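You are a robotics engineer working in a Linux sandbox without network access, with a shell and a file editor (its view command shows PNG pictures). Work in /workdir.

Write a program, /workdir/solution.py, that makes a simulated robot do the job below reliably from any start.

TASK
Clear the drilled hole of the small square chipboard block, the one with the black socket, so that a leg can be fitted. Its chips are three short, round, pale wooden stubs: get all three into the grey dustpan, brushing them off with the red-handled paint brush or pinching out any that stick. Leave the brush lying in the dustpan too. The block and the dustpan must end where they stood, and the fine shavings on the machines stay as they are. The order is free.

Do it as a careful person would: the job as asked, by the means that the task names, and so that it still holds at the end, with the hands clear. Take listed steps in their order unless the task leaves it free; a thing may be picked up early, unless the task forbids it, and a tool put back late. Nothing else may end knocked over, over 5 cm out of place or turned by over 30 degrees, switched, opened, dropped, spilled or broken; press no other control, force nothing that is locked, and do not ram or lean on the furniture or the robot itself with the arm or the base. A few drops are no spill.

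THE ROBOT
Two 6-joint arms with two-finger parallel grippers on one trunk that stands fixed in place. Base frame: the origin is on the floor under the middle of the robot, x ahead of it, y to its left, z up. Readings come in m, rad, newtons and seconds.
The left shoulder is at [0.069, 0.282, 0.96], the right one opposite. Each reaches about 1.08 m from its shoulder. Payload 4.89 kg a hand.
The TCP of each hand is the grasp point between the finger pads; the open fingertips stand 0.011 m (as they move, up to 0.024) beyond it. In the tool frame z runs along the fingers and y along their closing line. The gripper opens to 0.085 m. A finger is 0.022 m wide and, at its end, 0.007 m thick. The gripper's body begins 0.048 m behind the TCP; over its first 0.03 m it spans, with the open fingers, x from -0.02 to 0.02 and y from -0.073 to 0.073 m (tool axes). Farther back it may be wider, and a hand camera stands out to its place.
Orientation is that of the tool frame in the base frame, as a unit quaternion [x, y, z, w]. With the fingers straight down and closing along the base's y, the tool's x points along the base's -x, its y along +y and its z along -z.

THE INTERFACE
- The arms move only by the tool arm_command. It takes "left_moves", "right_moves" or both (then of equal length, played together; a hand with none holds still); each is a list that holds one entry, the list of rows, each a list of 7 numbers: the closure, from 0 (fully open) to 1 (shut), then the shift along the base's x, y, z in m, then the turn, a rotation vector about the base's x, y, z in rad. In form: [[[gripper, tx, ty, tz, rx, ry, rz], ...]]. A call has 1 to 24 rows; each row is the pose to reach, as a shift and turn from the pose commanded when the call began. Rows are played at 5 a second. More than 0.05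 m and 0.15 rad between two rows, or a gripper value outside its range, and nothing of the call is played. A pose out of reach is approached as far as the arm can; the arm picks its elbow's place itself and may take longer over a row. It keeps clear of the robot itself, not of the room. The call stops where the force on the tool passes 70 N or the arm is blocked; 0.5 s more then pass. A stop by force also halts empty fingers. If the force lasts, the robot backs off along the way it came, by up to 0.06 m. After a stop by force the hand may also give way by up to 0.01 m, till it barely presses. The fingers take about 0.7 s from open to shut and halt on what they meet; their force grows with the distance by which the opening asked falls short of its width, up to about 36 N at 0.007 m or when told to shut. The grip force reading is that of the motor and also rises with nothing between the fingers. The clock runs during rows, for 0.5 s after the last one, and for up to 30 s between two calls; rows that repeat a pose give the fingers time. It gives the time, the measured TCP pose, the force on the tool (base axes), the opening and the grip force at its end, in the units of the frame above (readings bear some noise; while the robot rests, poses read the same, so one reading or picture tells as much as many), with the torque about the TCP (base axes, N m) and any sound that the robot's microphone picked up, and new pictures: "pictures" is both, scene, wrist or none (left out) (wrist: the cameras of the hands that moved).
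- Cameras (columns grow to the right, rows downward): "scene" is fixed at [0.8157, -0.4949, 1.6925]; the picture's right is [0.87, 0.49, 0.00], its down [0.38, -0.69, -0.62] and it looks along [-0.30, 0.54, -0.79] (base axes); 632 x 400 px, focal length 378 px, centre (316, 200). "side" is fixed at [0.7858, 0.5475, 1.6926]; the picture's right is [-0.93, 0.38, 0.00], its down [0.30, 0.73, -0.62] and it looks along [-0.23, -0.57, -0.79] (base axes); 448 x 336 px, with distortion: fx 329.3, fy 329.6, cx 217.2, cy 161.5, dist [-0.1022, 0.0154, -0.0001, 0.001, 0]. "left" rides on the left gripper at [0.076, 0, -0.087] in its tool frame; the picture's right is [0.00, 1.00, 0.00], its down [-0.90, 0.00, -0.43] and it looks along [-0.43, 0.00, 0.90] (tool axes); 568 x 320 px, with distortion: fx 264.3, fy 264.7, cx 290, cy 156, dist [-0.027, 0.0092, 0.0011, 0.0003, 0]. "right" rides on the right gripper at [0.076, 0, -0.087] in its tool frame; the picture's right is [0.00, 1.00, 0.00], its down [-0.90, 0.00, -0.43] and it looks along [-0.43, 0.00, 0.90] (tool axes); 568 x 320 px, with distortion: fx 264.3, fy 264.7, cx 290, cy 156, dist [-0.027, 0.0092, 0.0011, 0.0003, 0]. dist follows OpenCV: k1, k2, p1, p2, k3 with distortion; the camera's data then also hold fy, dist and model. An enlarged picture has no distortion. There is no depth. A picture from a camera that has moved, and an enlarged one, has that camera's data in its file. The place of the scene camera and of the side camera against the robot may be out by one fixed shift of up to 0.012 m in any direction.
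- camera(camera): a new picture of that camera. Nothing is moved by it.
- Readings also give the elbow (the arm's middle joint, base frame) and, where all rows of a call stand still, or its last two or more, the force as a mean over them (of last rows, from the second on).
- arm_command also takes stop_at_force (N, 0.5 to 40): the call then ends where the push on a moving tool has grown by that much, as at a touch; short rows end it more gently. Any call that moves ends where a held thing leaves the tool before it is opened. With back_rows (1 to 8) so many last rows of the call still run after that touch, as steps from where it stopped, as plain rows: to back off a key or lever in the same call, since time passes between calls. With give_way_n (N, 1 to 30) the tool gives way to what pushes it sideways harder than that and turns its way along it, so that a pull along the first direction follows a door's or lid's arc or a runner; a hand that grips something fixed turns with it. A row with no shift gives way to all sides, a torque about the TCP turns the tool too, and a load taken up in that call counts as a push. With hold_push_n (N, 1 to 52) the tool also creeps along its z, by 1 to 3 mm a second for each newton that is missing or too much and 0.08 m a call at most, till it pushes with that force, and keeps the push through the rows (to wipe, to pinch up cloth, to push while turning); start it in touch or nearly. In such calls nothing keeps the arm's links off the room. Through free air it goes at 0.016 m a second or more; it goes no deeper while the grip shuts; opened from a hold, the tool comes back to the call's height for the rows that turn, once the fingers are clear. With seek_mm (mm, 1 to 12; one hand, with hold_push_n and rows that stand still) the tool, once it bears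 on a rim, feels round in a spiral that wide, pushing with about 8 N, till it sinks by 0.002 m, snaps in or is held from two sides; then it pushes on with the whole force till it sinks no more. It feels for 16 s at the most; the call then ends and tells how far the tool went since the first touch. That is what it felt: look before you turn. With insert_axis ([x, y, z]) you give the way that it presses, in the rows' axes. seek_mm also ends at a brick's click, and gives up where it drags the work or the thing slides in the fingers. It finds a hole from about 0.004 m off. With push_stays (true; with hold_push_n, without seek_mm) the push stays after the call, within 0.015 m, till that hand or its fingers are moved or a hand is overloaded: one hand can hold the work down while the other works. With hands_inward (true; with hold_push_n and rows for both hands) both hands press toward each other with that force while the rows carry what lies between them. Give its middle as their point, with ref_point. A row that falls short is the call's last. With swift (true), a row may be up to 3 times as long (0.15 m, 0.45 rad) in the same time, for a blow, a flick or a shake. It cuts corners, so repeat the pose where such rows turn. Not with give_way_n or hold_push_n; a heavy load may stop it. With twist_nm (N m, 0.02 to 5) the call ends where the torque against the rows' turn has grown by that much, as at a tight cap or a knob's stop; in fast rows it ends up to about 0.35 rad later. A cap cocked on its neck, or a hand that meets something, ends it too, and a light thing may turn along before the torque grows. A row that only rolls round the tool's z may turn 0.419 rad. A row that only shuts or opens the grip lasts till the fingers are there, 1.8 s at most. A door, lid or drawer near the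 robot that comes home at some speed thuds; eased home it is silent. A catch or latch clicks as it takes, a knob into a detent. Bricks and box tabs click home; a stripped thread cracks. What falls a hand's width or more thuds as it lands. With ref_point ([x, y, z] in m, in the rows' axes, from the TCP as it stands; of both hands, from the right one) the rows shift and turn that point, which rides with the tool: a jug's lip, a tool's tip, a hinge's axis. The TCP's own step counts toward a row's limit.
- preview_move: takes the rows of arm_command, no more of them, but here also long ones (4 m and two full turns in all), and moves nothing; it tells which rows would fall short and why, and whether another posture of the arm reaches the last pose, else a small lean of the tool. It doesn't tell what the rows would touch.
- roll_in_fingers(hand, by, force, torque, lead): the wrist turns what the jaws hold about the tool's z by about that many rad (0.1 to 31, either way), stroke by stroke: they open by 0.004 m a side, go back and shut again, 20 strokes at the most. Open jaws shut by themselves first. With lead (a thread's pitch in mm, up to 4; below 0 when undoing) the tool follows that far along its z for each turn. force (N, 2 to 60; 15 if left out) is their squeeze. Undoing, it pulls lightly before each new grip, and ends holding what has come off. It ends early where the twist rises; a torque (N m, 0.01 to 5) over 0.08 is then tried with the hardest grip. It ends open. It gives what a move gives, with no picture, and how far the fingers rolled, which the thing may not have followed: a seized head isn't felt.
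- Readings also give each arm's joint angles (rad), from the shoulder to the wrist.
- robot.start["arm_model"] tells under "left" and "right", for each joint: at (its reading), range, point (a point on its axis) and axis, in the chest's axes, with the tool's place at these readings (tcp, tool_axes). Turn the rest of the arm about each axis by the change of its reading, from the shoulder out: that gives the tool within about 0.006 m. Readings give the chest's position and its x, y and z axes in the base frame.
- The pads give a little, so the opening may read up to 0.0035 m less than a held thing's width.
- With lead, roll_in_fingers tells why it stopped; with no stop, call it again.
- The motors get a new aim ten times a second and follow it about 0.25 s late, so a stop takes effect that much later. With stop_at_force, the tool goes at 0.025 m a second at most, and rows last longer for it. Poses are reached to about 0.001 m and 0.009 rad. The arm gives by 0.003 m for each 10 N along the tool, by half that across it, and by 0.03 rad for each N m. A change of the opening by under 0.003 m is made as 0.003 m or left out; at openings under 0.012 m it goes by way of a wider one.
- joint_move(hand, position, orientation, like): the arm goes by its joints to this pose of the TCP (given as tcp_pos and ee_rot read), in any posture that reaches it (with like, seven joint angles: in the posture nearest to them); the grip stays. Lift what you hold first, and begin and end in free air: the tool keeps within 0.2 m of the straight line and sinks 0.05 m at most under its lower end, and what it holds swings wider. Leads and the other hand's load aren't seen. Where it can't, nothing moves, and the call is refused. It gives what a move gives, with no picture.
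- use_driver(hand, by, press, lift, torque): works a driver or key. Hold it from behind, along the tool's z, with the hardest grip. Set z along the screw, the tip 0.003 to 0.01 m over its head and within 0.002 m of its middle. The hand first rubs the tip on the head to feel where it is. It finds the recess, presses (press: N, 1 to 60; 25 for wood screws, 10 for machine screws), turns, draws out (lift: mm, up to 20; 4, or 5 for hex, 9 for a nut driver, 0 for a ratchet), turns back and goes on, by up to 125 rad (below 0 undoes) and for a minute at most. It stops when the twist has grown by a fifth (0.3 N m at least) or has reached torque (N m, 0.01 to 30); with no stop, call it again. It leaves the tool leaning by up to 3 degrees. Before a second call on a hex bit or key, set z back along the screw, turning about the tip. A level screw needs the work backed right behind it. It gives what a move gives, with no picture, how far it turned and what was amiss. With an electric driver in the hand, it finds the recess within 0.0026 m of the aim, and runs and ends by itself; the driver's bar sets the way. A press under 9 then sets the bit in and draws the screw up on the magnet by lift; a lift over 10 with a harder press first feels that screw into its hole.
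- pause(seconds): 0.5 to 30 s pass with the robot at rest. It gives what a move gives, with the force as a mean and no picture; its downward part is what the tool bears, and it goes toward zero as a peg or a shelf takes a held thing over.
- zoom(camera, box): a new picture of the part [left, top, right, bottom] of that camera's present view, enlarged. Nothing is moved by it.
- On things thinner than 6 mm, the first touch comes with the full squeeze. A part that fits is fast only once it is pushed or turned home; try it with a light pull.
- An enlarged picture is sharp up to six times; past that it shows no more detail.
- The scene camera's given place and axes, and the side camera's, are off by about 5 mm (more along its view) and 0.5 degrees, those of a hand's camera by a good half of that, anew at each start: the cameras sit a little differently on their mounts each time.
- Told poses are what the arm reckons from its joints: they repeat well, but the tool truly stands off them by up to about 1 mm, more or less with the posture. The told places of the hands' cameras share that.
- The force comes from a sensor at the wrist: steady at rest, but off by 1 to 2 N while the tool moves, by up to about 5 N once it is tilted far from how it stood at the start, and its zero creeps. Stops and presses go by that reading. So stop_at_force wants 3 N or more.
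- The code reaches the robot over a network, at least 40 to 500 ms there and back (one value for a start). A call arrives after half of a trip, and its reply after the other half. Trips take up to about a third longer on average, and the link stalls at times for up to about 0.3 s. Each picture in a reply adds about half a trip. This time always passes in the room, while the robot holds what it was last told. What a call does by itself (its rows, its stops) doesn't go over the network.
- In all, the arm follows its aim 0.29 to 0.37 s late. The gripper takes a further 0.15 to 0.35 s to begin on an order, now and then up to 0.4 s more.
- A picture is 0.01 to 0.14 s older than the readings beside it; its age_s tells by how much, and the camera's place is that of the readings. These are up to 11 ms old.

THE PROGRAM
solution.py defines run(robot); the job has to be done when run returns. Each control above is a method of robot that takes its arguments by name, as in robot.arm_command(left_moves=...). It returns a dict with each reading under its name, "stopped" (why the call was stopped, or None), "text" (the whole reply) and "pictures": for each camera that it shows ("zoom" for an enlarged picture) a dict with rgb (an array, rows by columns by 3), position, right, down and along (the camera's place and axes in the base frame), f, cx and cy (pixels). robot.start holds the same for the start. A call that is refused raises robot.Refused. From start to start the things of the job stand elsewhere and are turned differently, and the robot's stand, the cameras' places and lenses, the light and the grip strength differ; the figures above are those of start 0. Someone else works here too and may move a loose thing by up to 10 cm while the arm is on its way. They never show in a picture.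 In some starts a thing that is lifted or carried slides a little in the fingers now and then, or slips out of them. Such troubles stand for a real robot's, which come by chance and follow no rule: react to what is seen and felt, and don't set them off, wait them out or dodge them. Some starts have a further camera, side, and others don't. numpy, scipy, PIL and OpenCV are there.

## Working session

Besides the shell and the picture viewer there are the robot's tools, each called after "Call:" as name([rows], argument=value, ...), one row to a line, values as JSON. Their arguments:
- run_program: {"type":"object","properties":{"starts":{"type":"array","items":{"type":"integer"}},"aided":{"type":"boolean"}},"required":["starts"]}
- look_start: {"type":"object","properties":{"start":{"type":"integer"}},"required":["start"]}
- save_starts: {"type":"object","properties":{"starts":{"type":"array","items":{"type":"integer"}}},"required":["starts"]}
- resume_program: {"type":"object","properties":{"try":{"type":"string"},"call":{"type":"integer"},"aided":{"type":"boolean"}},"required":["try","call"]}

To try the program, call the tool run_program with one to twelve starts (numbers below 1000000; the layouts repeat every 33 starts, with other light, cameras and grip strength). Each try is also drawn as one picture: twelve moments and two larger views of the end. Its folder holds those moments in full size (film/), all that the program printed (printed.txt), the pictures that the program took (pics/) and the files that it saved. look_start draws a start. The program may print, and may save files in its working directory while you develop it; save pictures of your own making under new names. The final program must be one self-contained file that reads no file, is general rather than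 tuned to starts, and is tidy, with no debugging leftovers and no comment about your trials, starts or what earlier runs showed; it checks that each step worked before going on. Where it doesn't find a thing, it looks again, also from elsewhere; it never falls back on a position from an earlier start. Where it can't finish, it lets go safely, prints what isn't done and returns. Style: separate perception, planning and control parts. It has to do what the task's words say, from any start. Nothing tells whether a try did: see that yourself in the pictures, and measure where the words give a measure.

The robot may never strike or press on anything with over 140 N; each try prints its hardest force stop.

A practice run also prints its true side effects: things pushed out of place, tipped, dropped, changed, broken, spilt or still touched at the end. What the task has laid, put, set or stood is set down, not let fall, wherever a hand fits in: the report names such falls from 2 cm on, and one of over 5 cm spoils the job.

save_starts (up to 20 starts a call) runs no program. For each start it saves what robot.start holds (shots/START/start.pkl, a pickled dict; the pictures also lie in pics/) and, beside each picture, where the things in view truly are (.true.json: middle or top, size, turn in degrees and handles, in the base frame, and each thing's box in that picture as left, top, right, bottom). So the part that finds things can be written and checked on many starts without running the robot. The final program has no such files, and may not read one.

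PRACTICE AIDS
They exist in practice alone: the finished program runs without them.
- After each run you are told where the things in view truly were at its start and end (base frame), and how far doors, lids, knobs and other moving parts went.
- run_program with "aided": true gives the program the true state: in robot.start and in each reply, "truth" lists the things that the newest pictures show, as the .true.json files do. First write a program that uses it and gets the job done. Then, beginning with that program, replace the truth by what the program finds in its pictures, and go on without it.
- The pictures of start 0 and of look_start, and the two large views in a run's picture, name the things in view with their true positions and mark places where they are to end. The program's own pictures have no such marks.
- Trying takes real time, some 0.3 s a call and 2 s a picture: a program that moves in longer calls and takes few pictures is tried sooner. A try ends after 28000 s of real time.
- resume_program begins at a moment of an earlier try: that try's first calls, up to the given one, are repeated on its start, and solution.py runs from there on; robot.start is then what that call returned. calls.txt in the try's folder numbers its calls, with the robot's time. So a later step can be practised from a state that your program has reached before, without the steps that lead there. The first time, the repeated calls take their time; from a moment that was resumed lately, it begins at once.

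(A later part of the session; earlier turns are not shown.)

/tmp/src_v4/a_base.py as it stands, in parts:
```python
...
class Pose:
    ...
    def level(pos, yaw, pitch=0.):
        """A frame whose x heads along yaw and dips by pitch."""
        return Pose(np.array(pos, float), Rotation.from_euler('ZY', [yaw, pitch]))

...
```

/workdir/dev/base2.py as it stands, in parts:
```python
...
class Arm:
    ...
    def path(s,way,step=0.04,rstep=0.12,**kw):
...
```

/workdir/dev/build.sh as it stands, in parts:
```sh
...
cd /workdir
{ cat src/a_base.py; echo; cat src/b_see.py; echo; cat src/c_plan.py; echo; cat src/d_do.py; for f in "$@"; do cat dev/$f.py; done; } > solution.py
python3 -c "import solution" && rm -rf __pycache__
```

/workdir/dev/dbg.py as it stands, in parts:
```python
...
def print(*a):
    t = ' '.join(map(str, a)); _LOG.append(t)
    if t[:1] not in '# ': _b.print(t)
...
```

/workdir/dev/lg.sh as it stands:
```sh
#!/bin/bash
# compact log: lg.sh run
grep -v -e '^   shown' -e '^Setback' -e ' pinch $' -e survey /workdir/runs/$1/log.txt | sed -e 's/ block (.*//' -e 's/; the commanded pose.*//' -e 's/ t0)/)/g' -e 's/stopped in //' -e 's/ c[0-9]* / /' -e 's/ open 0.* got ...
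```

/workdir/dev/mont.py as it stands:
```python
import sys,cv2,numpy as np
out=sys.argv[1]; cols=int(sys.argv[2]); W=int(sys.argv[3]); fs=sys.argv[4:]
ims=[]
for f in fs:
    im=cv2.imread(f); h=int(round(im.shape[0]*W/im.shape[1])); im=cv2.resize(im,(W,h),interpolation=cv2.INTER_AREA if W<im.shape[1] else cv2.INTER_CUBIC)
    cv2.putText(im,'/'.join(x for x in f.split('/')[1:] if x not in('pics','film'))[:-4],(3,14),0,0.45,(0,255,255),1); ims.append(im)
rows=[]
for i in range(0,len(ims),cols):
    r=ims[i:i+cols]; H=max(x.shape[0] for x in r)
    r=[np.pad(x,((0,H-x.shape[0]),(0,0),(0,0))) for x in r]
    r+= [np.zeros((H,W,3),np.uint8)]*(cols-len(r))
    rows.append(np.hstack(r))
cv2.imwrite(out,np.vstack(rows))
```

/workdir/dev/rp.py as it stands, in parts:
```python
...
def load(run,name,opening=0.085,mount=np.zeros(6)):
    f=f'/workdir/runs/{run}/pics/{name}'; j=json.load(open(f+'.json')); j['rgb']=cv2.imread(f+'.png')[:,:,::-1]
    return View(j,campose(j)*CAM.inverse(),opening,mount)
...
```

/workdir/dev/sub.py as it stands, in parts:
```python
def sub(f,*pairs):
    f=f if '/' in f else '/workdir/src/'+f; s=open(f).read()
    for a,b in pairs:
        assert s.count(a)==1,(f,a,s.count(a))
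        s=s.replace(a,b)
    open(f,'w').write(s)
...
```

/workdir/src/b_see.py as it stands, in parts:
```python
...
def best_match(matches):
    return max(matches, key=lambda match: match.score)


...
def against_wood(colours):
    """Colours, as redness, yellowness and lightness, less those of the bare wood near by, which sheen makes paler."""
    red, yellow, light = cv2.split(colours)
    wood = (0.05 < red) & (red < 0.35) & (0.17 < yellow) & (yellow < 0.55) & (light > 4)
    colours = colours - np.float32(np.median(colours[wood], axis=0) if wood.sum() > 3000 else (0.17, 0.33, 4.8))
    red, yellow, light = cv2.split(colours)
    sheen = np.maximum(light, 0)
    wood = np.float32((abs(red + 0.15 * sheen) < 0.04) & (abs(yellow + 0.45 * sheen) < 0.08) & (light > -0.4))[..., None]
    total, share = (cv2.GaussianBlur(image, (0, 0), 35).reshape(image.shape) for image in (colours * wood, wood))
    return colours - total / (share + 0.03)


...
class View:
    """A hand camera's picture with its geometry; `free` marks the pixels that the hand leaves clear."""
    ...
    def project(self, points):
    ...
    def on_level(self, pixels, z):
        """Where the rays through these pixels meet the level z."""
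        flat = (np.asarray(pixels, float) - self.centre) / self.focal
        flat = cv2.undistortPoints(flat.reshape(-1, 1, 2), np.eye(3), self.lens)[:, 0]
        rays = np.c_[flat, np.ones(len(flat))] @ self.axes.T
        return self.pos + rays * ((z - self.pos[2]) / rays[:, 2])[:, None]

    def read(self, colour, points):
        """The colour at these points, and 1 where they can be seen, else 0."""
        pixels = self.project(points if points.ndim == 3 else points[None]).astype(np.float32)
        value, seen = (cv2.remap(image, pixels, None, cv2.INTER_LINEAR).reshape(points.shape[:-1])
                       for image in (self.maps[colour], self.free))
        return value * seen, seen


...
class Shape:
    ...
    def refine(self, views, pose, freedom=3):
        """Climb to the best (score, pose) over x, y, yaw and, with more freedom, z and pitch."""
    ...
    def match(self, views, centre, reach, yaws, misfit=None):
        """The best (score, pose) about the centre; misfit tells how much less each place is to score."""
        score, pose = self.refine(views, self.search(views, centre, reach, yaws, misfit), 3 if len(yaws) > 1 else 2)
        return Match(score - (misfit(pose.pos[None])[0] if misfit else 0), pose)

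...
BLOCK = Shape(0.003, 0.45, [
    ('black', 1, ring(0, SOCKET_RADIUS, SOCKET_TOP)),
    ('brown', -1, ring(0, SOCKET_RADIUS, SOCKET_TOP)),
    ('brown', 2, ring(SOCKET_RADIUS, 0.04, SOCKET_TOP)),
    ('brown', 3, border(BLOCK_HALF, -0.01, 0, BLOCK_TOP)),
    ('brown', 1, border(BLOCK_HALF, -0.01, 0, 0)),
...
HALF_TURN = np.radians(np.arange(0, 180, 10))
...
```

```bash
cd /workdir; python3 - <<'E'
import sys
sys.path.insert(0,'dev')
from sub import sub
sub('src/b_see.py',("""    wood = np.float32((abs(red + 0.15 * sheen) < 0.04) & (abs(yellow + 0.45 * sheen) < 0.08) & (light > -0.4))[..., None]
""","""    wood = (abs(red + 0.15 * sheen) < 0.04) & (abs(yellow + 0.45 * sheen) < 0.08) & (light > -0.4)
    wood = np.float32(wood[..., None])
"""))
E
dev/build.sh dbg; awk 'length>120 {print FILENAME": "FNR}' src/*.py; cat dev/dbg.py | head -80; cat dev/cm.py | head -60
```

```text
# ---------------- development logging ----------------
import time as _time
import pickle as _pickle, builtins as _b
_T = {}; _LOG = []; _ST = []
def print(*a):
    t = ' '.join(map(str, a)); _LOG.append(t)
    if t[:1] not in '# ': _b.print(t)
def _pl(p): return None if p is None else (p.pos.copy(), p.rot.as_quat())
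def _state(j, name):
    b = j.bench
    _ST.append(dict(n=j.left.robot.n, name=name, level=b.level, edge=_pl(b.edge), block=_pl(b.block), pan=_pl(b.pan), brush=_pl(b.brush), stubs=[_pl(s) for s in b.stubs],
        machines=[(_pl(m.frame), m.low, m.high) for m in b.machines], left=_pl(j.left.pose), right=_pl(j.right.pose), mounts=(j.left.mount, j.right.mount), truth=dict(_T)))
def _fmt(p):
    return 'None' if p is None else ('(%.0f %.0f %.0f y%.0f p%.0f)' % (*(p.pos * 1e3), np.degrees(p.yaw), np.degrees(p.pitch))).replace(' p-0)', ')').replace(' p0)', ')')
def _tr(n):
    return ''.join('(%.0f %.0f %.0f y%.0f t%s)' % (*(np.array(t['centre']) * 1e3), t['yaw'], t.get('tilt')) for t in _T.get(n, []))
class _R:
    def __init__(s, r):
        s.r = r; s.start = r.start; s.Refused = r.Refused; s.n = 0; s.t = 0
    def note(s, rep):
        s.n += 1; new = {}
        for t in rep.get('truth') or []:
            if 'centre' in t: new.setdefault(t['name'].split()[-1], []).append(t)
        _T.update(new); s.t = rep.get('time', s.t); return rep
    def camera(s, **k): return s.note(s.r.camera(**k))
    def arm_command(s, **k):
        rep = s.last = s.note(s.r.arm_command(**k))
        if rep['stopped'] and 'changed by as much' not in rep['stopped']: print('   STOP', s.n, rep['stopped'][:110])
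        return rep
def _log(name, after):
    f = getattr(Job, name)
    def g(self, *a, **k):
        t0 = _time.process_time()
        try: r = f(self, *a, **k)
        except Trouble as e:
            print('#%d %s FAILED %s' % (self.left.robot.n, name, e)); _state(self, name + ' FAILED')
            if 'sent' in str(e): print('   ', self.left.robot.last['text'][:400].replace('\n', ' '))
            if 'grip' in str(e) or 'shifted' in str(e): print('    widths', _W[-3:], 'short by %.1f' % (_SL[0] * 1e3 + 6))
            raise
        print('#%d t%.0f c%.0f %s %s' % (self.left.robot.n, self.left.robot.t, _time.process_time() - t0, name, after(self, *a)))
        _state(self, name)
        return r
    setattr(Job, name, g)
_log('survey_left', lambda j: str(np.round(j.left.mount * 1e3, 1)) + 'level %.4f block %s T%s stubs %s edge %s mach %d' % (j.bench.level, _fmt(j.bench.block), _tr('block'), ' '.join(map(_fmt, j.bench.stubs)), _fmt(j.bench.edge), len(j.bench.machines)))
_log('survey_right', lambda j: 'brush %s T%s pan %s mach %s' % (_fmt(j.bench.brush), _tr('brush'), _fmt(j.bench.pan), ' '.join({_fmt(m.frame): 0 for m in j.bench.machines})))
_log('inspect', lambda j: 'pan %s T%s brush %s T%s block %s T%s\n      %s T%s' % (_fmt(j.bench.pan), _tr('dustpan'), _fmt(j.bench.brush), _tr('brush'), _fmt(j.bench.block), _tr('block'), ''.join(map(_fmt, j.bench.stubs)), _tr('dowel')))
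_log('take', lambda j, arm, sh, th, g, *b: '%s at %s open %.3f w %.4f got %.4f' % (arm.side, np.round(g.tool.pos * 1e3), g.opening, g.width, arm.opening))
_log('put', lambda j, arm, p: _fmt(p[-1]))
_log('tip_error', lambda j, spot: 'err %.1f' % ((j.left.pose.pos[2] - sweeping_pose(spot, j.bench.pan).pos[2]) * 1e3) + _peek(j))
_log('sweep', lambda j: '')
def _peek(j):
    if not PEEK: return ''
    _T.pop('dowel', None); j.left.robot.camera(camera='scene')
    return ' T' + ''.join('(%.0f %.0f %.0f y%.0f)' % (*((np.array(t['centre']) - j.bench.block.pos) * 1e3), t['yaw']) for t in _T.get('dowel', []))
PEEK = False
_log('make_room', lambda j: '')
_SL = [0]; _W = []
_sj = Arm.set_jaws
def _sjw(self, o): _sj(self, o); _W.append(round(self.opening, 4))
Arm.set_jaws = _sjw
_feel = Arm.feel
def _fl(self, goal, force=4):
    r = _feel(self, goal, force); _SL[0] = self.pose.pos[2] - goal.pos[2] - 0.006; return r
Arm.feel = _fl
_shown = Shape.shown
def _sh(self, view, pose):
    vis = sum(np.abs(l[:, 3]) @ view.read(c, self.placed(l[:, :3], pose, view))[1] for (c, _), l in self.layers.items())
    print('   shown %.2f of %.2f' % (self.score([view], pose) / max(vis, 1e-6), vis)); return _shown(self, view, pose)
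Shape.shown = _sh
_run = run
_log('pinch', lambda j: '')
def run(robot):
    r = _R(robot)
    try: _run(r)
    finally:
        open('log.txt', 'w').write('\n'.join(_LOG) + '\n')
        _pickle.dump(dict(states=_ST, start={k: v for k, v in robot.start.items() if k != 'pictures'}), open('states.pkl', 'wb'))
exec(open('/workdir/dev/st.py').read()); exec(open('/workdir/dev/rp.py').read())
sys.path.insert(0,'/workdir/dev'); from pic import pics
OLD={}; exec(''.join(open('/tmp/src_v4/'+f).read() for f in('a_base.py','b_see.py')),OLD)
def tpose(t,n):
    c=np.array(t['centre']); y=np.radians(t['yaw'])
    if n=='block': return Pose.level((*c[:2],0.9),y+np.pi/2)
    if n=='dustpan': return Pose.level((*c[:2],0.9),y+np.pi)
    if n=='brush': return Pose.level(c-0.008*UP,y)
    return Pose.level(c,y)
def cases(pat):
    for d in sorted(glob.glob('/workdir/runs/'+pat)):
        if not os.path.exists(d+'/states.pkl'): continue
        run=os.path.basename(d); D=pickle.load(open(d+'/states.pkl','rb'))['states']; cams=[int(l.split()[0]) for l in open(d+'/calls.txt') if 'camera' in l]; last=0; k=0
        for s in D:
            if s['name'] in('survey_left','survey_right','inspect'):
                calls=[c for c in cams if last<c<=s['n']]; side=s['name']=='survey_right'
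                k+=1
                if (len(calls)<=4 or s['name']=='survey_left') and k in(1,2,4,5):
                    calls=calls[-3:] if s['name']!='inspect' else calls
                    yield run,s,[load(run,os.path.basename(f)[:-4],mount=s['mounts'][side]) for f in pics(run,calls)]
            last=s['n']
def old(v):
    o=copy.copy(v); o.maps=OLD['colour_maps'](v.rgb); return o
```

Call:
run_program(starts=[30,32,11], aided=true)

```text
start 30: the program ran to its end; ended at 358 s after 148 calls; force stops 0; side effects: none; picture: runs/032_start30/film.png
truly, at the start (base frame, m): wooden dowel middle [0.82, 0.313, 0.939], turned -90.0 degrees; dustpan top [0.77, 0.003, 0.905], turned -90.0 degrees; wooden dowel middle [0.82, 0.273, 0.923], turned -90.0 degrees; wooden dowel middle [0.78, 0.313, 0.923], turned -90.0 degrees; oil brush middle [0.851, -0.221, 0.908], turned 11.0 degrees; dustpan middle [0.77, 0.041, 0.932], turned -90.0 degrees; pine filler strip middle [0.715, -0.407, 0.909], turned -93.0 degrees; leg socket middle [0.82, 0.313, 0.925], slid to 0.0 (shut 0.0, open 0.012); leg block middle [0.82, 0.313, 0.909], turned -90.0 degrees
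truly, at the end (base frame, m): wooden dowel middle [0.673, -0.04, 0.909], turned 97.0 degrees; dustpan top [0.769, -0.001, 0.905], turned -90.0 degrees; wooden dowel middle [0.695, 0.011, 0.909], turned 137.0 degrees; wooden dowel middle [0.736, 0.013, 0.909], turned 94.0 degrees; oil brush middle [0.773, -0.028, 0.912], turned -137.0 degrees; pine filler strip middle [0.715, -0.407, 0.909], turned -93.0 degrees
truly, parts that move: leg socket slides from 0 (shut) to 12 (open) mm: 0 at the start, 0 to 0 on the way, 0 at the end; hinge borer lever turns from 0 (shut) to 45 (open) degrees: -0 at the start, -0 to -0 on the way, -0 at the end; hinge borer switch turns from 0 (shut) to 50 (open) degrees: -0 at the start, -0 to -0 on the way, -0 at the end; arbor press ram slides from 0 (shut) to 68 (open) mm: -0 at the start, -0 to -0 on the way, -0 at the end; sanding disc turns from 0 (shut) to 360 (open) degrees: 0 at the start, 0 to 0 on the way, 0 at the end; arbor press lever turns from 0 (shut) to 70 (open) degrees: -0 at the start, -0 to -0 on the way, -0 at the end; disc sander switch turns from 0 (shut) to 50 (open) degrees: -0 at the start, -0 to -0 on the way, -0 at the end
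Setback: the thing is not where it was seen.
The stubs and the brush lie in the dustpan.

start 32: the program ran to its end; ended at 421 s after 184 calls; force stops 0; side effects: none; picture: runs/032_start32/film.png
truly, at the start (base frame, m): wooden dowel middle [0.77, 0.36, 0.939], turned -90.0 degrees; dustpan top [0.72, 0.05, 0.905], turned -90.0 degrees; wooden dowel middle [0.77, 0.32, 0.923], turned -90.0 degrees; wooden dowel middle [0.73, 0.36, 0.923], turned -90.0 degrees; oil brush middle [0.712, -0.133, 0.908], turned -5.0 degrees; leg socket middle [0.77, 0.36, 0.925], slid to 0.0 (shut 0.0, open 0.012); leg block middle [0.77, 0.36, 0.909], turned -90.0 degrees; dustpan middle [0.72, 0.088, 0.932], turned -90.0 degrees; hinge borer switch middle [0.982, 0.55, 0.994], turned to -0.0 degrees (shut 0.0, open 50.0)
truly, at the end (base frame, m): wooden dowel middle [0.668, 0.023, 0.909], turned 44.0 degrees; dustpan top [0.72, 0.046, 0.905], turned -90.0 degrees; wooden dowel middle [0.785, 0.004, 0.909], turned 46.0 degrees; wooden dowel middle [0.697, 0.059, 0.909], turned 123.0 degrees; oil brush middle [0.729, 0.015, 0.913], turned -133.0 degrees; leg socket middle [0.77, 0.36, 0.925], slid to 0.0 (shut 0.0, open 0.012); leg block middle [0.77, 0.36, 0.909], turned -90.0 degrees; pine filler strip middle [0.665, -0.36, 0.909], turned -93.0 degrees
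truly, parts that move: leg socket slides from 0 (shut) to 12 (open) mm: 0 at the start, 0 to 0 on the way, 0 at the end; hinge borer switch turns from 0 (shut) to 50 (open) degrees: -0 at the start, -0 to -0 on the way, -0 at the end; cup bit turns from 0 (shut) to 360 (open) degrees: 0 at the start, 0 to 0 on the way, 0 at the end; arbor press ram slides from 0 (shut) to 68 (open) mm: -0 at the start, -0 to -0 on the way, -0 at the end; hinge borer head slides from 0 (shut) to 75 (open) mm: -0 at the start, -0 to -0 on the way, -0 at the end; sanding disc turns from 0 (shut) to 360 (open) degrees: 0 at the start, 0 to 0 on the way, 0 at the end; arbor press lever turns from 0 (shut) to 70 (open) degrees: -0 at the start, -0 to -0 on the way, -0 at the end; disc sander switch turns from 0 (shut) to 50 (open) degrees: -0 at the start, -0 to -0 on the way, -0 at the end
Setback: the thing is not where it was seen.
Setback: the thing is not where it was seen.
The stubs and the brush lie in the dustpan.

start 11: the program ran to its end; ended at 616 s after 266 calls; force stops 0; side effects: none; picture: runs/032_start11/film.png
truly, at the start (base frame, m): wooden dowel middle [0.77, 0.357, 0.939], turned -90.0 degrees; dustpan top [0.72, 0.047, 0.905], turned -90.0 degrees; wooden dowel middle [0.77, 0.317, 0.923], turned -90.0 degrees; wooden dowel middle [0.73, 0.357, 0.923], turned -90.0 degrees; oil brush middle [0.712, -0.182, 0.908], turned -146.0 degrees; dustpan middle [0.72, 0.085, 0.932], turned -90.0 degrees; leg socket middle [0.77, 0.357, 0.925], slid to 0.0 (shut 0.0, open 0.012); leg block middle [0.77, 0.357, 0.909], turned -90.0 degrees; pine filler strip middle [0.665, -0.363, 0.909], turned -93.0 degrees
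truly, at the end (base frame, m): wooden dowel middle [0.664, -0.011, 0.909], turned 60.0 degrees; dustpan top [0.721, 0.048, 0.905], turned -90.0 degrees; wooden dowel middle [0.692, 0.066, 0.909], turned 45.0 degrees; wooden dowel middle [0.644, 0.05, 0.909], turned 47.0 degrees; oil brush middle [0.726, 0.011, 0.913], turned 43.0 degrees; pine filler strip middle [0.665, -0.363, 0.909], turned -93.0 degrees; leg socket middle [0.77, 0.357, 0.925], slid to 0.0 (shut 0.0, open 0.012); leg block middle [0.77, 0.357, 0.909], turned -90.0 degrees
truly, parts that move: leg socket slides from 0 (shut) to 12 (open) mm: 0 at the start, 0 to 0 on the way, 0 at the end; hinge borer switch turns from 0 (shut) to 50 (open) degrees: -0 at the start, -0 to -0 on the way, -0 at the end; cup bit turns from 0 (shut) to 360 (open) degrees: 0 at the start, 0 to 0 on the way, 0 at the end; hinge borer head slides from 0 (shut) to 75 (open) mm: -0 at the start, -0 to -0 on the way, -0 at the end; sanding disc turns from 0 (shut) to 360 (open) degrees: 0 at the start, 0 to 0 on the way, 0 at the end; arbor press lever turns from 0 (shut) to 70 (open) degrees: -0 at the start, -0 to -0 on the way, -0 at the end; arbor press ram slides from 0 (shut) to 68 (open) mm: -0 at the start, -0 to -0 on the way, -0 at the end; disc sander switch turns from 0 (shut) to 50 (open) degrees: -0 at the start, -0 to -0 on the way, -0 at the end
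Setback: the thing is not where it was seen.
Setback: the left hand lost what it held.
The stubs and the brush lie in the dustpan.
```

Call:
save_starts(starts=[200,201,202,203,204,205,206,207,208,209,210,211,212,213,214,215,216,217,218,219])

```text
shots/200: start.pkl, pics/000_scene.true.json, pics/000_right.true.json, pics/000_left.true.json, pics/000_side.true.json
shots/201: start.pkl, pics/000_scene.true.json, pics/000_right.true.json, pics/000_left.true.json, pics/000_side.true.json
shots/202: start.pkl, pics/000_scene.true.json, pics/000_right.true.json, pics/000_left.true.json, pics/000_side.true.json
shots/203: start.pkl, pics/000_scene.true.json, pics/000_right.true.json, pics/000_left.true.json, pics/000_side.true.json
shots/204: start.pkl, pics/000_scene.true.json, pics/000_right.true.json, pics/000_left.true.json, pics/000_side.true.json
shots/205: start.pkl, pics/000_scene.true.json, pics/000_right.true.json, pics/000_left.true.json, pics/000_side.true.json
shots/206: start.pkl, pics/000_scene.true.json, pics/000_right.true.json, pics/000_left.true.json, pics/000_side.true.json
shots/207: start.pkl, pics/000_scene.true.json, pics/000_right.true.json, pics/000_left.true.json, pics/000_side.true.json
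shots/208: start.pkl, pics/000_scene.true.json, pics/000_right.true.json, pics/000_left.true.json, pics/000_side.true.json
shots/209: start.pkl, pics/000_scene.true.json, pics/000_right.true.json, pics/000_left.true.json, pics/000_side.true.json
shots/210: start.pkl, pics/000_scene.true.json, pics/000_right.true.json, pics/000_left.true.json, pics/000_side.true.json
shots/211: start.pkl, pics/000_scene.true.json, pics/000_right.true.json, pics/000_left.true.json, pics/000_side.true.json
shots/212: start.pkl, pics/000_scene.true.json, pics/000_right.true.json, pics/000_left.true.json, pics/000_side.true.json
shots/213: start.pkl, pics/000_scene.true.json, pics/000_right.true.json, pics/000_left.true.json, pics/000_side.true.json
shots/214: start.pkl, pics/000_scene.true.json, pics/000_right.true.json, pics/000_left.true.json, pics/000_side.true.json
shots/215: start.pkl, pics/000_scene.true.json, pics/000_right.true.json, pics/000_left.true.json, pics/000_side.true.json
shots/216: start.pkl, pics/000_scene.true.json, pics/000_right.true.json, pics/000_left.true.json, pics/000_side.true.json
shots/217: start.pkl, pics/000_scene.true.json, pics/000_right.true.json, pics/000_left.true.json, pics/000_side.true.json
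shots/218: start.pkl, pics/000_scene.true.json, pics/000_right.true.json, pics/000_left.true.json, pics/000_side.true.json
shots/219: start.pkl, pics/000_scene.true.json, pics/000_right.true.json, pics/000_left.true.json, pics/000_side.true.json
```

Call:
save_starts(starts=[220,221,222,223,224,225,226,227,228,229,230,231,232,233,234,235,236,237,238,239])

```text
shots/220: start.pkl, pics/000_scene.true.json, pics/000_right.true.json, pics/000_left.true.json, pics/000_side.true.json
shots/221: start.pkl, pics/000_scene.true.json, pics/000_right.true.json, pics/000_left.true.json, pics/000_side.true.json
shots/222: start.pkl, pics/000_scene.true.json, pics/000_right.true.json, pics/000_left.true.json, pics/000_side.true.json
shots/223: start.pkl, pics/000_scene.true.json, pics/000_right.true.json, pics/000_left.true.json, pics/000_side.true.json
shots/224: start.pkl, pics/000_scene.true.json, pics/000_right.true.json, pics/000_left.true.json, pics/000_side.true.json
shots/225: start.pkl, pics/000_scene.true.json, pics/000_right.true.json, pics/000_left.true.json, pics/000_side.true.json
shots/226: start.pkl, pics/000_scene.true.json, pics/000_right.true.json, pics/000_left.true.json, pics/000_side.true.json
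shots/227: start.pkl, pics/000_scene.true.json, pics/000_right.true.json, pics/000_left.true.json, pics/000_side.true.json
shots/228: start.pkl, pics/000_scene.true.json, pics/000_right.true.json, pics/000_left.true.json, pics/000_side.true.json
shots/229: start.pkl, pics/000_scene.true.json, pics/000_right.true.json, pics/000_left.true.json, pics/000_side.true.json
shots/230: start.pkl, pics/000_scene.true.json, pics/000_right.true.json, pics/000_left.true.json, pics/000_side.true.json
shots/231: start.pkl, pics/000_scene.true.json, pics/000_right.true.json, pics/000_left.true.json, pics/000_side.true.json
shots/232: start.pkl, pics/000_scene.true.json, pics/000_right.true.json, pics/000_left.true.json, pics/000_side.true.json
shots/233: start.pkl, pics/000_scene.true.json, pics/000_right.true.json, pics/000_left.true.json, pics/000_side.true.json
shots/234: start.pkl, pics/000_scene.true.json, pics/000_right.true.json, pics/000_left.true.json, pics/000_side.true.json
shots/235: start.pkl, pics/000_scene.true.json, pics/000_right.true.json, pics/000_left.true.json, pics/000_side.true.json
shots/236: start.pkl, pics/000_scene.true.json, pics/000_right.true.json, pics/000_left.true.json, pics/000_side.true.json
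shots/237: start.pkl, pics/000_scene.true.json, pics/000_right.true.json, pics/000_left.true.json, pics/000_side.true.json
shots/238: start.pkl, pics/000_scene.true.json, pics/000_right.true.json, pics/000_left.true.json, pics/000_side.true.json
shots/239: start.pkl, pics/000_scene.true.json, pics/000_right.true.json, pics/000_left.true.json, pics/000_side.true.json
```

Call:
save_starts(starts=[240,241,242,243,244,245,246,247,248,249,250,251,252,253,254,255,256,257,258,259])

```text
shots/240: start.pkl, pics/000_scene.true.json, pics/000_right.true.json, pics/000_left.true.json, pics/000_side.true.json
shots/241: start.pkl, pics/000_scene.true.json, pics/000_right.true.json, pics/000_left.true.json, pics/000_side.true.json
shots/242: start.pkl, pics/000_scene.true.json, pics/000_right.true.json, pics/000_left.true.json, pics/000_side.true.json
shots/243: start.pkl, pics/000_scene.true.json, pics/000_right.true.json, pics/000_left.true.json, pics/000_side.true.json
shots/244: start.pkl, pics/000_scene.true.json, pics/000_right.true.json, pics/000_left.true.json, pics/000_side.true.json
shots/245: start.pkl, pics/000_scene.true.json, pics/000_right.true.json, pics/000_left.true.json, pics/000_side.true.json
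shots/246: start.pkl, pics/000_scene.true.json, pics/000_right.true.json, pics/000_left.true.json, pics/000_side.true.json
shots/247: start.pkl, pics/000_scene.true.json, pics/000_right.true.json, pics/000_left.true.json, pics/000_side.true.json
shots/248: start.pkl, pics/000_scene.true.json, pics/000_right.true.json, pics/000_left.true.json, pics/000_side.true.json
shots/249: start.pkl, pics/000_scene.true.json, pics/000_right.true.json, pics/000_left.true.json, pics/000_side.true.json
shots/250: start.pkl, pics/000_scene.true.json, pics/000_right.true.json, pics/000_left.true.json, pics/000_side.true.json
shots/251: start.pkl, pics/000_scene.true.json, pics/000_right.true.json, pics/000_left.true.json, pics/000_side.true.json
shots/252: start.pkl, pics/000_scene.true.json, pics/000_right.true.json, pics/000_left.true.json, pics/000_side.true.json
shots/253: start.pkl, pics/000_scene.true.json, pics/000_right.true.json, pics/000_left.true.json, pics/000_side.true.json
shots/254: start.pkl, pics/000_scene.true.json, pics/000_right.true.json, pics/000_left.true.json, pics/000_side.true.json
shots/255: start.pkl, pics/000_scene.true.json, pics/000_right.true.json, pics/000_left.true.json, pics/000_side.true.json
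shots/256: start.pkl, pics/000_scene.true.json, pics/000_right.true.json, pics/000_left.true.json, pics/000_side.true.json
shots/257: start.pkl, pics/000_scene.true.json, pics/000_right.true.json, pics/000_left.true.json, pics/000_side.true.json
shots/258: start.pkl, pics/000_scene.true.json, pics/000_right.true.json, pics/000_left.true.json, pics/000_side.true.json
shots/259: start.pkl, pics/000_scene.true.json, pics/000_right.true.json, pics/000_left.true.json, pics/000_side.true.json
```

```bash
cd /workdir; cat dev/rp.py; cat dev/st.py; cat shots/200/pics/000_left.true.json | head -c 1500; nproc; dev/lg.sh 032_start32 200 | head -60
```

```text
import pickle,json,glob,sys,time,os
exec(''.join(open('/workdir/src/'+f).read() for f in('a_base.py','b_see.py','c_plan.py')))
def campose(j): return Pose(np.array(j['position']),Rotation.from_matrix(np.array([j['right'],j['down'],j['along']]).T))
CAM=Pose(HAND_CAMERA,Rotation.from_matrix(np.array([[0,1,0],[-0.902,0,-0.431],[-0.431,0,0.902]]).T))
def load(run,name,opening=0.085,mount=np.zeros(6)):
    f=f'/workdir/runs/{run}/pics/{name}'; j=json.load(open(f+'.json')); j['rgb']=cv2.imread(f+'.png')[:,:,::-1]
    return View(j,campose(j)*CAM.inverse(),opening,mount)
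def fmt(p): return 'None' if p is None else '(%.0f %.0f %.0f y%.1f p%.0f)'%(*(p.pos*1e3),np.degrees(p.yaw),np.degrees(p.pitch))
import pickle,sys,time
exec(''.join(open('/workdir/src/'+f).read() for f in('a_base.py','b_see.py','c_plan.py')))
def P(p): return None if p is None else Pose(p[0],Rotation.from_quat(p[1]))
def state(run,n):
    d=pickle.load(open(f'/workdir/runs/{run}/states.pkl','rb')); s=[x for x in d['states'] if x['n']<=n][-1]
    b=Bench(s['level'],P(s['edge']),P(s['block']),P(s['pan']),P(s['brush']),[P(x) for x in s['stubs']],[Solid(P(f),l,h,MACHINE_SLACK*(h[2]>0.05)) for f,l,h in s['machines']])
    return b,Reach(d['start'],'left'),Reach(d['start'],'right'),s
def fmt(p): return 'None' if p is None else '(%.0f %.0f %.0f y%.0f)'%(*(p.pos*1e3),np.degrees(p.yaw))
{"time_s": 0.0, "things": [{"name": "wooden dowel", "centre": [0.82, 0.247, 0.939], "size": [0.04, 0.01, 0.01], "yaw": -90.0, "tilt": 0, "foot_top_z": [0.934, 0.944], "box": [267, 275, 289, 281]}, {"name": "dustpan", "top": [0.77, -0.063, 0.905], "size": [0.143, 0.202], "yaw": -90.0}, {"name": "wooden dowel", "centre": [0.82, 0.207, 0.923], "size": [0.04, 0.01, 0.01], "yaw": -90.0, "tilt": 0, "foot_top_z": [0.918, 0.928], "box": [246, 267, 268, 273]}, {"name": "wooden dowel", "centre": [0.78, 0.247, 0.923], "size": [0.04, 0.01, 0.01], "yaw": -90.0, "tilt": 0, "foot_top_z": [0.918, 0.928], "box": [267, 252, 289, 257]}, {"name": "oil brush", "centre": [1.006, -0.272, 0.908], "size": [0.22, 0.051, 0.017], "yaw": 165.0, "tilt": 0, "foot_top_z": [0.9, 0.917], "handles": [[1.068, -0.289, 0.908]], "box": [29, 286, 58, 296]}, {"name": "dustpan", "centre": [0.77, -0.025, 0.932], "size": [0.343, 0.245, 0.064], "yaw": -90.0, "tilt": 0, "foot_top_z": [0.9, 0.964], "handles": [[0.77, 0.093, 0.949]], "box": [13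, 183, 217, 290]}, {"name": "leg socket", "centre": [0.82, 0.247, 0.925], "moves": "slides", "axis": [0.0, 0.0, -1.0], "now": 0.0, "shut_open": [0.0, 0.012], "box": [267, 262, 290, 284]}, {"name": "leg block", "centre": [0.82, 0.247, 0.909], "size": [0.12, 0.11, 0.018], "yaw": -90.0, "tilt": 0, "foot_top_z": [0.9, 0.918], "box": [245, 239, 312, 288]}, {"name": "pine filler strip", "centre": [0.715, -0.473, 0.909], "size": [0.16, 0.04, 0.018], "yaw": -93.0, "tilt": 0, "foot_top_z": [02
#26 take FAILED the thing is not where it was seen
#43 t94 inspect pan (720 90 901 y90) T(720 88 932 y-90) brush (734 -213 901 y-7) T(734 -214 908 y-7)
      (771 359 940 y90)(730 360 924 y89)(770 319 924 y92) T(770 360 939 y-90)(770 320 923 y-90)(730 360 923 y-90)
#48 t108 take right at [-35.   0.  26.] got 0.0240
#52 t115 put (695 44 962 y-45 p180)
#61 t131 inspect pan (721 90 901 y90) T(720 88 932 y-90) brush (721 19 906 y-44) T(721 19 913 y-45 t2)
      (770 359 940 y90)(730 360 924 y91)(768 320 928 y79 p23) T(770 360 939 y-90)(770 320 923 y-90)(730 360 923 y-90)
#66 t147 take left at [72.  0. 45.] got 0.0216
#80 t177 inspect pan (707 127 901 y-91) T(708 129 932 y89) brush (726 201 906 y126) T(726 201 913 y126 t3)
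      (770 360 940 y90)(770 319 924 y90)(730 360 924 y90) T(770 360 939 y-90)(770 320 923 y-90)(730 360 923 y-90)
#85 t193 take left at [29. -0. 25.] got 0.0516
#87 t199 tip_error err -4.3
#89 t204 tip_error err -6.9
#94 t220 put (730 211 961 y-141 p-160)
#94 t220 sweep 
#104 t238 inspect pan (707 127 901 y-91) T(708 129 932 y89) brush (709 194 906 y39) T(709 193 912 y40 t3)
      (805 220 911 y66)(770 319 924 y89)(729 153 911 y118) T(806 220 909 y-113 t135)(770 320 923 y-91)(728 152 909 y-61 t46)
#113 t262 take left at [ 0.  0. 20.] got 0.0100
#117 t269 put (658 208 961 y44 p180)
#126 t282 inspect pan (707 127 901 y-91) T(708 129 932 y89) brush (708 193 906 y39) T(709 193 912 y39 t3)
      (805 220 911 y66)(659 208 911 y45)(728 153 911 y119) T(806 220 909 y-113 t135)(658 208 909 y-136)(728 152 909 y-61 t46)
#131 t299 take left at [72.  0. 45.] got 0.0216
#145 t333 inspect pan (720 87 901 y89) T(720 84 932 y-90) brush (729 16 906 y-133) T(729 15 913 y-133 t4)
      (784 4 911 y46)(697 58 911 y123)(636 -23 911 y52) T(635 -23 909 y52 t135)(785 4 909 y46)(697 59 909 y123 t46)
#152 take FAILED the thing is not where it was seen
#152 pinch FAILED the thing is not where it was seen
#162 t368 inspect pan (720 87 901 y89) T(720 84 932 y-90) brush (729 16 906 y-133) T(729 15 913 y-133 t4)
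      (697 58 911 y123)(784 4 911 y46)(636 -23 911 y52) T(635 -23 909 y52 t135)(785 4 909 y46)(697 59 909 y123 t46)
#170 t391 take left at [ 0. -5. 20.] got 0.0400
#174 t397 put (672 19 961 y-46 p180)
#183 t412 inspect pan (720 87 901 y89) T(720 84 932 y-90) brush (729 16 906 y-133) T(729 15 913 y-133 t4)
      (784 4 911 y46)(698 58 911 y123)(670 23 911 y44) T(668 23 909 y44 t135)(785 4 909 y46)(697 59 909 y123 t46)
The stubs and the brush lie in the dustpan.
```

```bash
cd /workdir; cat > /tmp/fv.py <<'E'
exec(open('/workdir/dev/rp.py').read())
from multiprocessing import Pool
cv2.setNumThreads(1)
def one(n):
    s=pickle.load(open(f'/workdir/shots/{n}/start.pkl','rb'))
    T=json.load(open(f'/workdir/shots/{n}/pics/000_scene.true.json'))['things']
    b=[t for t in T if t['name']=='leg block']
    if not b: b=[t for t in json.load(open(f'/workdir/shots/{n}/pics/000_left.true.json'))['things'] if t['name']=='leg block']
    c=np.array(b[0]['centre']) if b else None
    out=str(n)
    for side in ('left',):
        tool=Pose(np.array(s[side+'_tcp_pos']),Rotation.from_quat(s[side+'_ee_rot']))
        v=View(s['pictures'][side],tool,s[side+'_width'],np.zeros(6))
        f=best_match(BLOCK.match([v], v.on_level([v.centre], z)[0], 0.35, HALF_TURN) for z in v.pos[2]-np.arange(0.2,0.6,0.025))
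        tr=BLOCK.refine([v],Pose.level((*c[:2],0.9),0)) if c is not None else None
        px=v.project(c[None])[0] if c is not None else None
        out+=' best %.2f err %s true %.2f px %s tcp %s mean %s'%(f.score,np.round((f.pose.pos-c)*1e3) if c is not None else None,tr.score if tr else -9,np.round(px) if px is not None else None,np.round(tool.pos,2),np.round(v.rgb.mean(axis=(0,1))))
    return out
with Pool(2) as p:
    for o in p.imap(one,range(200,260)): print(o,flush=True)
E
time python3 /tmp/fv.py
```

```text
200 best 0.58 err [-31.   1.  18.] true 0.52 px [280. 262.] tcp [0.49 0.26 1.19] mean [90. 87. 75.]
201 best 0.60 err [-13.  -6.   0.] true 0.59 px [317. 218.] tcp [0.49 0.35 1.2 ] mean [98. 94. 80.]
202 best 0.51 err [-17.   8.   1.] true 0.49 px [238. 226.] tcp [0.55 0.31 1.17] mean [73. 71. 63.]
203 best 0.63 err [-18.   1.   9.] true 0.59 px [294. 225.] tcp [0.59 0.31 1.18] mean [80. 75. 65.]
204 best 0.62 err [-26.   1.   9.] true 0.61 px [317. 231.] tcp [0.5  0.34 1.16] mean [78. 74. 62.]
205 best 0.62 err [-12.  -0.   6.] true 0.54 px [295. 244.] tcp [0.48 0.29 1.2 ] mean [84. 80. 70.]
206 best 0.62 err [ -8.  -5. -14.] true 0.59 px [313. 253.] tcp [0.5  0.25 1.16] mean [82. 77. 67.]
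207 best 0.61 err None true -9.00 px None tcp [0.48 0.29 1.25] mean [76. 70. 61.]
208 best 0.57 err None true -9.00 px None tcp [0.49 0.27 1.22] mean [84. 81. 69.]
209 best 0.61 err [-28.  -3.  19.] true 0.57 px [323. 230.] tcp [0.48 0.29 1.24] mean [77. 75. 66.]
210 best 0.61 err [-5. -3. -9.] true 0.58 px [314. 225.] tcp [0.52 0.22 1.21] mean [100.  93.  81.]
211 best 0.57 err [-15.  -1.  -1.] true 0.49 px [312. 272.] tcp [0.49 0.27 1.17] mean [84. 86. 82.]
212 best 0.59 err [-24.  -4.   5.] true 0.55 px [317. 265.] tcp [0.5  0.25 1.18] mean [83. 80. 72.]
213 best 0.52 err [-167.  -48. -150.] true 0.47 px [238. 249.] tcp [0.57 0.47 1.15] mean [99. 87. 72.]
214 best 0.63 err [-32.  -1.   9.] true 0.56 px [290. 260.] tcp [0.49 0.28 1.21] mean [69. 67. 60.]
215 best 0.59 err [-16.   4.   5.] true 0.54 px [284. 232.] tcp [0.51 0.36 1.2 ] mean [92. 86. 77.]
216 best 0.61 err [-22.  -6.  13.] true 0.60 px [306. 221.] tcp [0.52 0.21 1.16] mean [96. 88. 73.]
217 best 0.57 err [-25.  -6.  13.] true 0.48 px [320. 259.] tcp [0.46 0.33 1.18] mean [94. 93. 89.]
218 best 0.62 err [-27.   2.  10.] true 0.57 px [267. 212.] tcp [0.52 0.35 1.18] mean [109. 108.  94.]
219 best 0.56 err None true -9.00 px None tcp [0.47 0.31 1.23] mean [77. 73. 60.]
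220 best 0.59 err [-31.  -2.  23.] true 0.54 px [315. 251.] tcp [0.47 0.31 1.19] mean [93. 88. 76.]
221 best 0.63 err [-20.   3.  13.] true 0.54 px [264. 222.] tcp [0.52 0.37 1.16] mean [95. 89. 75.]
222 best 0.55 err [-10.  11.   2.] true 0.51 px [246. 205.] tcp [0.56 0.38 1.15] mean [97. 88. 77.]
223 best 0.59 err [-22.   1.  13.] true 0.51 px [286. 233.] tcp [0.5  0.4  1.21] mean [98. 95. 87.]
224 best 0.62 err [-30.  -5.   6.] true 0.56 px [322. 281.] tcp [0.49 0.27 1.15] mean [89. 85. 75.]
225 best 0.60 err [ -1.  -8. -13.] true 0.61 px [287. 218.] tcp [0.51 0.24 1.18] mean [86. 80. 67.]
226 best 0.61 err [-8. -6. -1.] true 0.56 px [287. 243.] tcp [0.44 0.35 1.2 ] mean [91. 87. 78.]
227 best 0.60 err None true -9.00 px None tcp [0.45 0.34 1.24] mean [86. 81. 67.]
228 best 0.61 err [-36.   4.  29.] true 0.53 px [279. 238.] tcp [0.52 0.34 1.23] mean [96. 94. 83.]
229 best 0.59 err [-20.   2.  11.] true 0.53 px [281. 215.] tcp [0.56 0.41 1.18] mean [89. 89. 82.]
230 best 0.59 err None true -9.00 px None tcp [0.44 0.34 1.22] mean [91. 86. 75.]
231 best 0.62 err [-20.   5.  25.] true 0.56 px [258. 173.] tcp [0.6  0.36 1.17] mean [80. 78. 68.]
232 best 0.44 err [-14.   8.  -0.] true 0.41 px [227. 217.] tcp [0.55 0.45 1.2 ] mean [77. 72. 63.]
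233 best 0.31 err None true -9.00 px None tcp [0.35 0.65 1.23] mean [91. 85. 77.]
234 best 0.50 err [-16.  12.   6.] true 0.46 px [238. 204.] tcp [0.52 0.48 1.2 ] mean [97. 98. 93.]
235 best 0.60 err None true -9.00 px None tcp [0.43 0.19 1.25] mean [90. 81. 70.]
236 best 0.62 err [-26.   4.   9.] true 0.58 px [271. 234.] tcp [0.55 0.35 1.21] mean [90. 81. 68.]
237 best 0.58 err [-13.   2.  13.] true 0.52 px [289. 207.] tcp [0.51 0.39 1.21] mean [86. 83. 74.]
238 best 0.59 err [-28.   5.   5.] true 0.55 px [270. 258.] tcp [0.44 0.34 1.2 ] mean [87. 80. 67.]
239 best 0.57 err [-40.   3.  25.] true 0.54 px [279. 241.] tcp [0.47 0.31 1.22] mean [119. 111.  97.]
240 best 0.57 err None true -9.00 px None tcp [0.47 0.3  1.24] mean [95. 85. 71.]
241 best 0.57 err [-19.   3.   2.] true 0.53 px [297. 263.] tcp [0.48 0.29 1.2 ] mean [74. 69. 61.]
242 best 0.59 err [-14.  -2.  -6.] true 0.55 px [310. 245.] tcp [0.46 0.32 1.22] mean [97. 91. 79.]
243 best 0.60 err [-22.   3.  10.] true 0.52 px [260. 231.] tcp [0.55 0.32 1.16] mean [100.  97.  88.]
244 best 0.58 err None true -9.00 px None tcp [0.48 0.29 1.22] mean [82. 78. 69.]
245 best 0.58 err [-43.  -7.  22.] true 0.52 px [311. 281.] tcp [0.5  0.26 1.14] mean [83. 79. 72.]
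246 best 0.47 err [ -8.  11. -11.] true 0.46 px [233. 231.] tcp [0.6  0.47 1.16] mean [76. 75. 67.]
247 best 0.50 err [-154.   -9. -189.] true 0.31 px [209. 242.] tcp [0.58 0.42 1.16] mean [87. 82. 70.]
248 best 0.60 err [-13.  -7.  -3.] true 0.55 px [311. 252.] tcp [0.47 0.31 1.19] mean [83. 77. 65.]
249 best 0.60 err [-21.   1.  12.] true 0.60 px [297. 205.] tcp [0.51 0.22 1.21] mean [90. 82. 71.]
250 best 0.61 err [-8. -2.  1.] true 0.54 px [246. 212.] tcp [0.54 0.46 1.22] mean [92. 88. 79.]
251 best 0.53 err [-3.  1. -8.] true 0.53 px [222. 170.] tcp [0.61 0.41 1.16] mean [76. 74. 64.]
252 best 0.54 err None true -9.00 px None tcp [0.48 0.29 1.2 ] mean [85. 84. 79.]
253 best 0.50 err [-149.  -44. -180.] true 0.40 px [232. 237.] tcp [0.53 0.45 1.17] mean [85. 85. 78.]
254 best 0.63 err [-11.   1.   2.] true 0.59 px [266. 189.] tcp [0.57 0.37 1.17] mean [87. 80. 68.]
255 best 0.59 err [-24.   4.  17.] true 0.52 px [291. 234.] tcp [0.46 0.31 1.19] mean [79. 81. 75.]
256 best 0.59 err None true -9.00 px None tcp [0.42 0.37 1.24] mean [93. 95. 87.]
257 best 0.55 err [-25.  10.   2.] true 0.53 px [241. 272.] tcp [0.52 0.41 1.15] mean [95. 91. 80.]
258 best 0.58 err [-14.   8.   8.] true 0.52 px [231. 178.] tcp [0.57 0.34 1.2 ] mean [103.  99.  86.]
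259 best 0.41 err [-17.  12.  11.] true 0.36 px [208. 194.] tcp [0.54 0.49 1.21] mean [77. 74. 65.]
real	1m32.374s
user	2m56.690s
sys	0m4.883s
```

```bash
cd /workdir; python3 dev/mont.py /tmp/m1.png 2 568 shots/{213,232,233,247,253,259}/pics/000_left.png
```

```text
(no output)
```

View /tmp/m1.png

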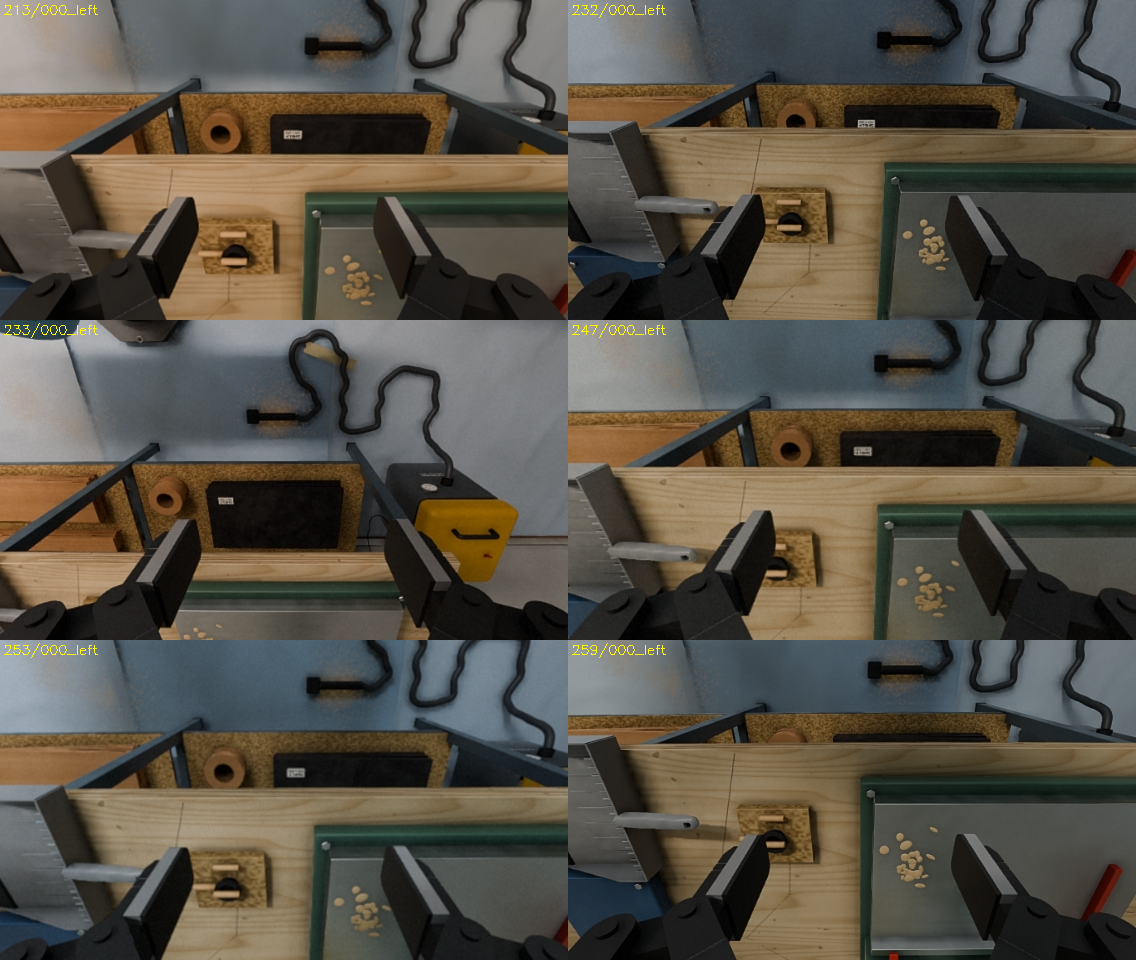

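```bash
cd /workdir; cat > /tmp/bp.py <<'E'
import json,glob,pickle,numpy as np
L={}
for n in list(range(40))+list(range(200,260)):
    for f in glob.glob(f'shots/{n}/pics/*.true.json'):
        for t in json.load(open(f))['things']:
            if t['name']=='leg block': L.setdefault(n%33,set()).add(tuple(t['centre'][:2]))
print(sorted(L.items()))
P=[]
for n in list(range(40))+list(range(200,260)):
    s=pickle.load(open(f'shots/{n}/start.pkl','rb')); P.append([*s['left_tcp_pos'],*s['right_tcp_pos'],*s['chest position']])
P=np.array(P); print(P.min(0).round(3)); print(P.max(0).round(3))
print([ (n%33,np.round(p[:6],2).tolist()) for n,p in zip(list(range(40))+list(range(200,260)),P) if p[1]>0.5 or p[0]<0.42])
E
python3 /tmp/bp.py
```

```text
[(0, {(0.72, 0.314)}), (1, {(0.77, 0.335)}), (2, {(0.82, 0.247)}), (3, {(0.72, 0.394)}), (4, {(0.77, 0.226)}), (5, {(0.82, 0.32)}), (6, {(0.72, 0.389)}), (7, {(0.77, 0.304)}), (8, {(0.77, 0.288)}), (9, {(0.82, 0.366)}), (10, {(0.82, 0.3)}), (11, {(0.77, 0.357)}), (12, {(0.77, 0.267)}), (13, {(0.82, 0.316)}), (14, {(0.82, 0.299)}), (15, {(0.82, 0.381)}), (16, {(0.82, 0.28)}), (17, {(0.77, 0.35)}), (18, {(0.72, 0.234)}), (19, {(0.77, 0.382)}), (20, {(0.72, 0.308)}), (22, {(0.77, 0.354)}), (23, {(0.72, 0.331)}), (24, {(0.72, 0.316)}), (25, {(0.77, 0.392)}), (26, {(0.82, 0.327)}), (27, {(0.72, 0.238)}), (28, {(0.72, 0.347)}), (29, {(0.82, 0.322)}), (30, {(0.82, 0.313)}), (31, {(0.77, 0.396)}), (32, {(0.77, 0.36)})]
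[ 0.35   0.191  1.143  0.373 -0.234  1.14  -0.    -0.     0.96 ]
[ 0.61   0.647  1.248  0.548 -0.022  1.249  0.     0.     0.96 ]
[(2, [0.35, 0.65, 1.23, 0.45, -0.16, 1.24])]
```

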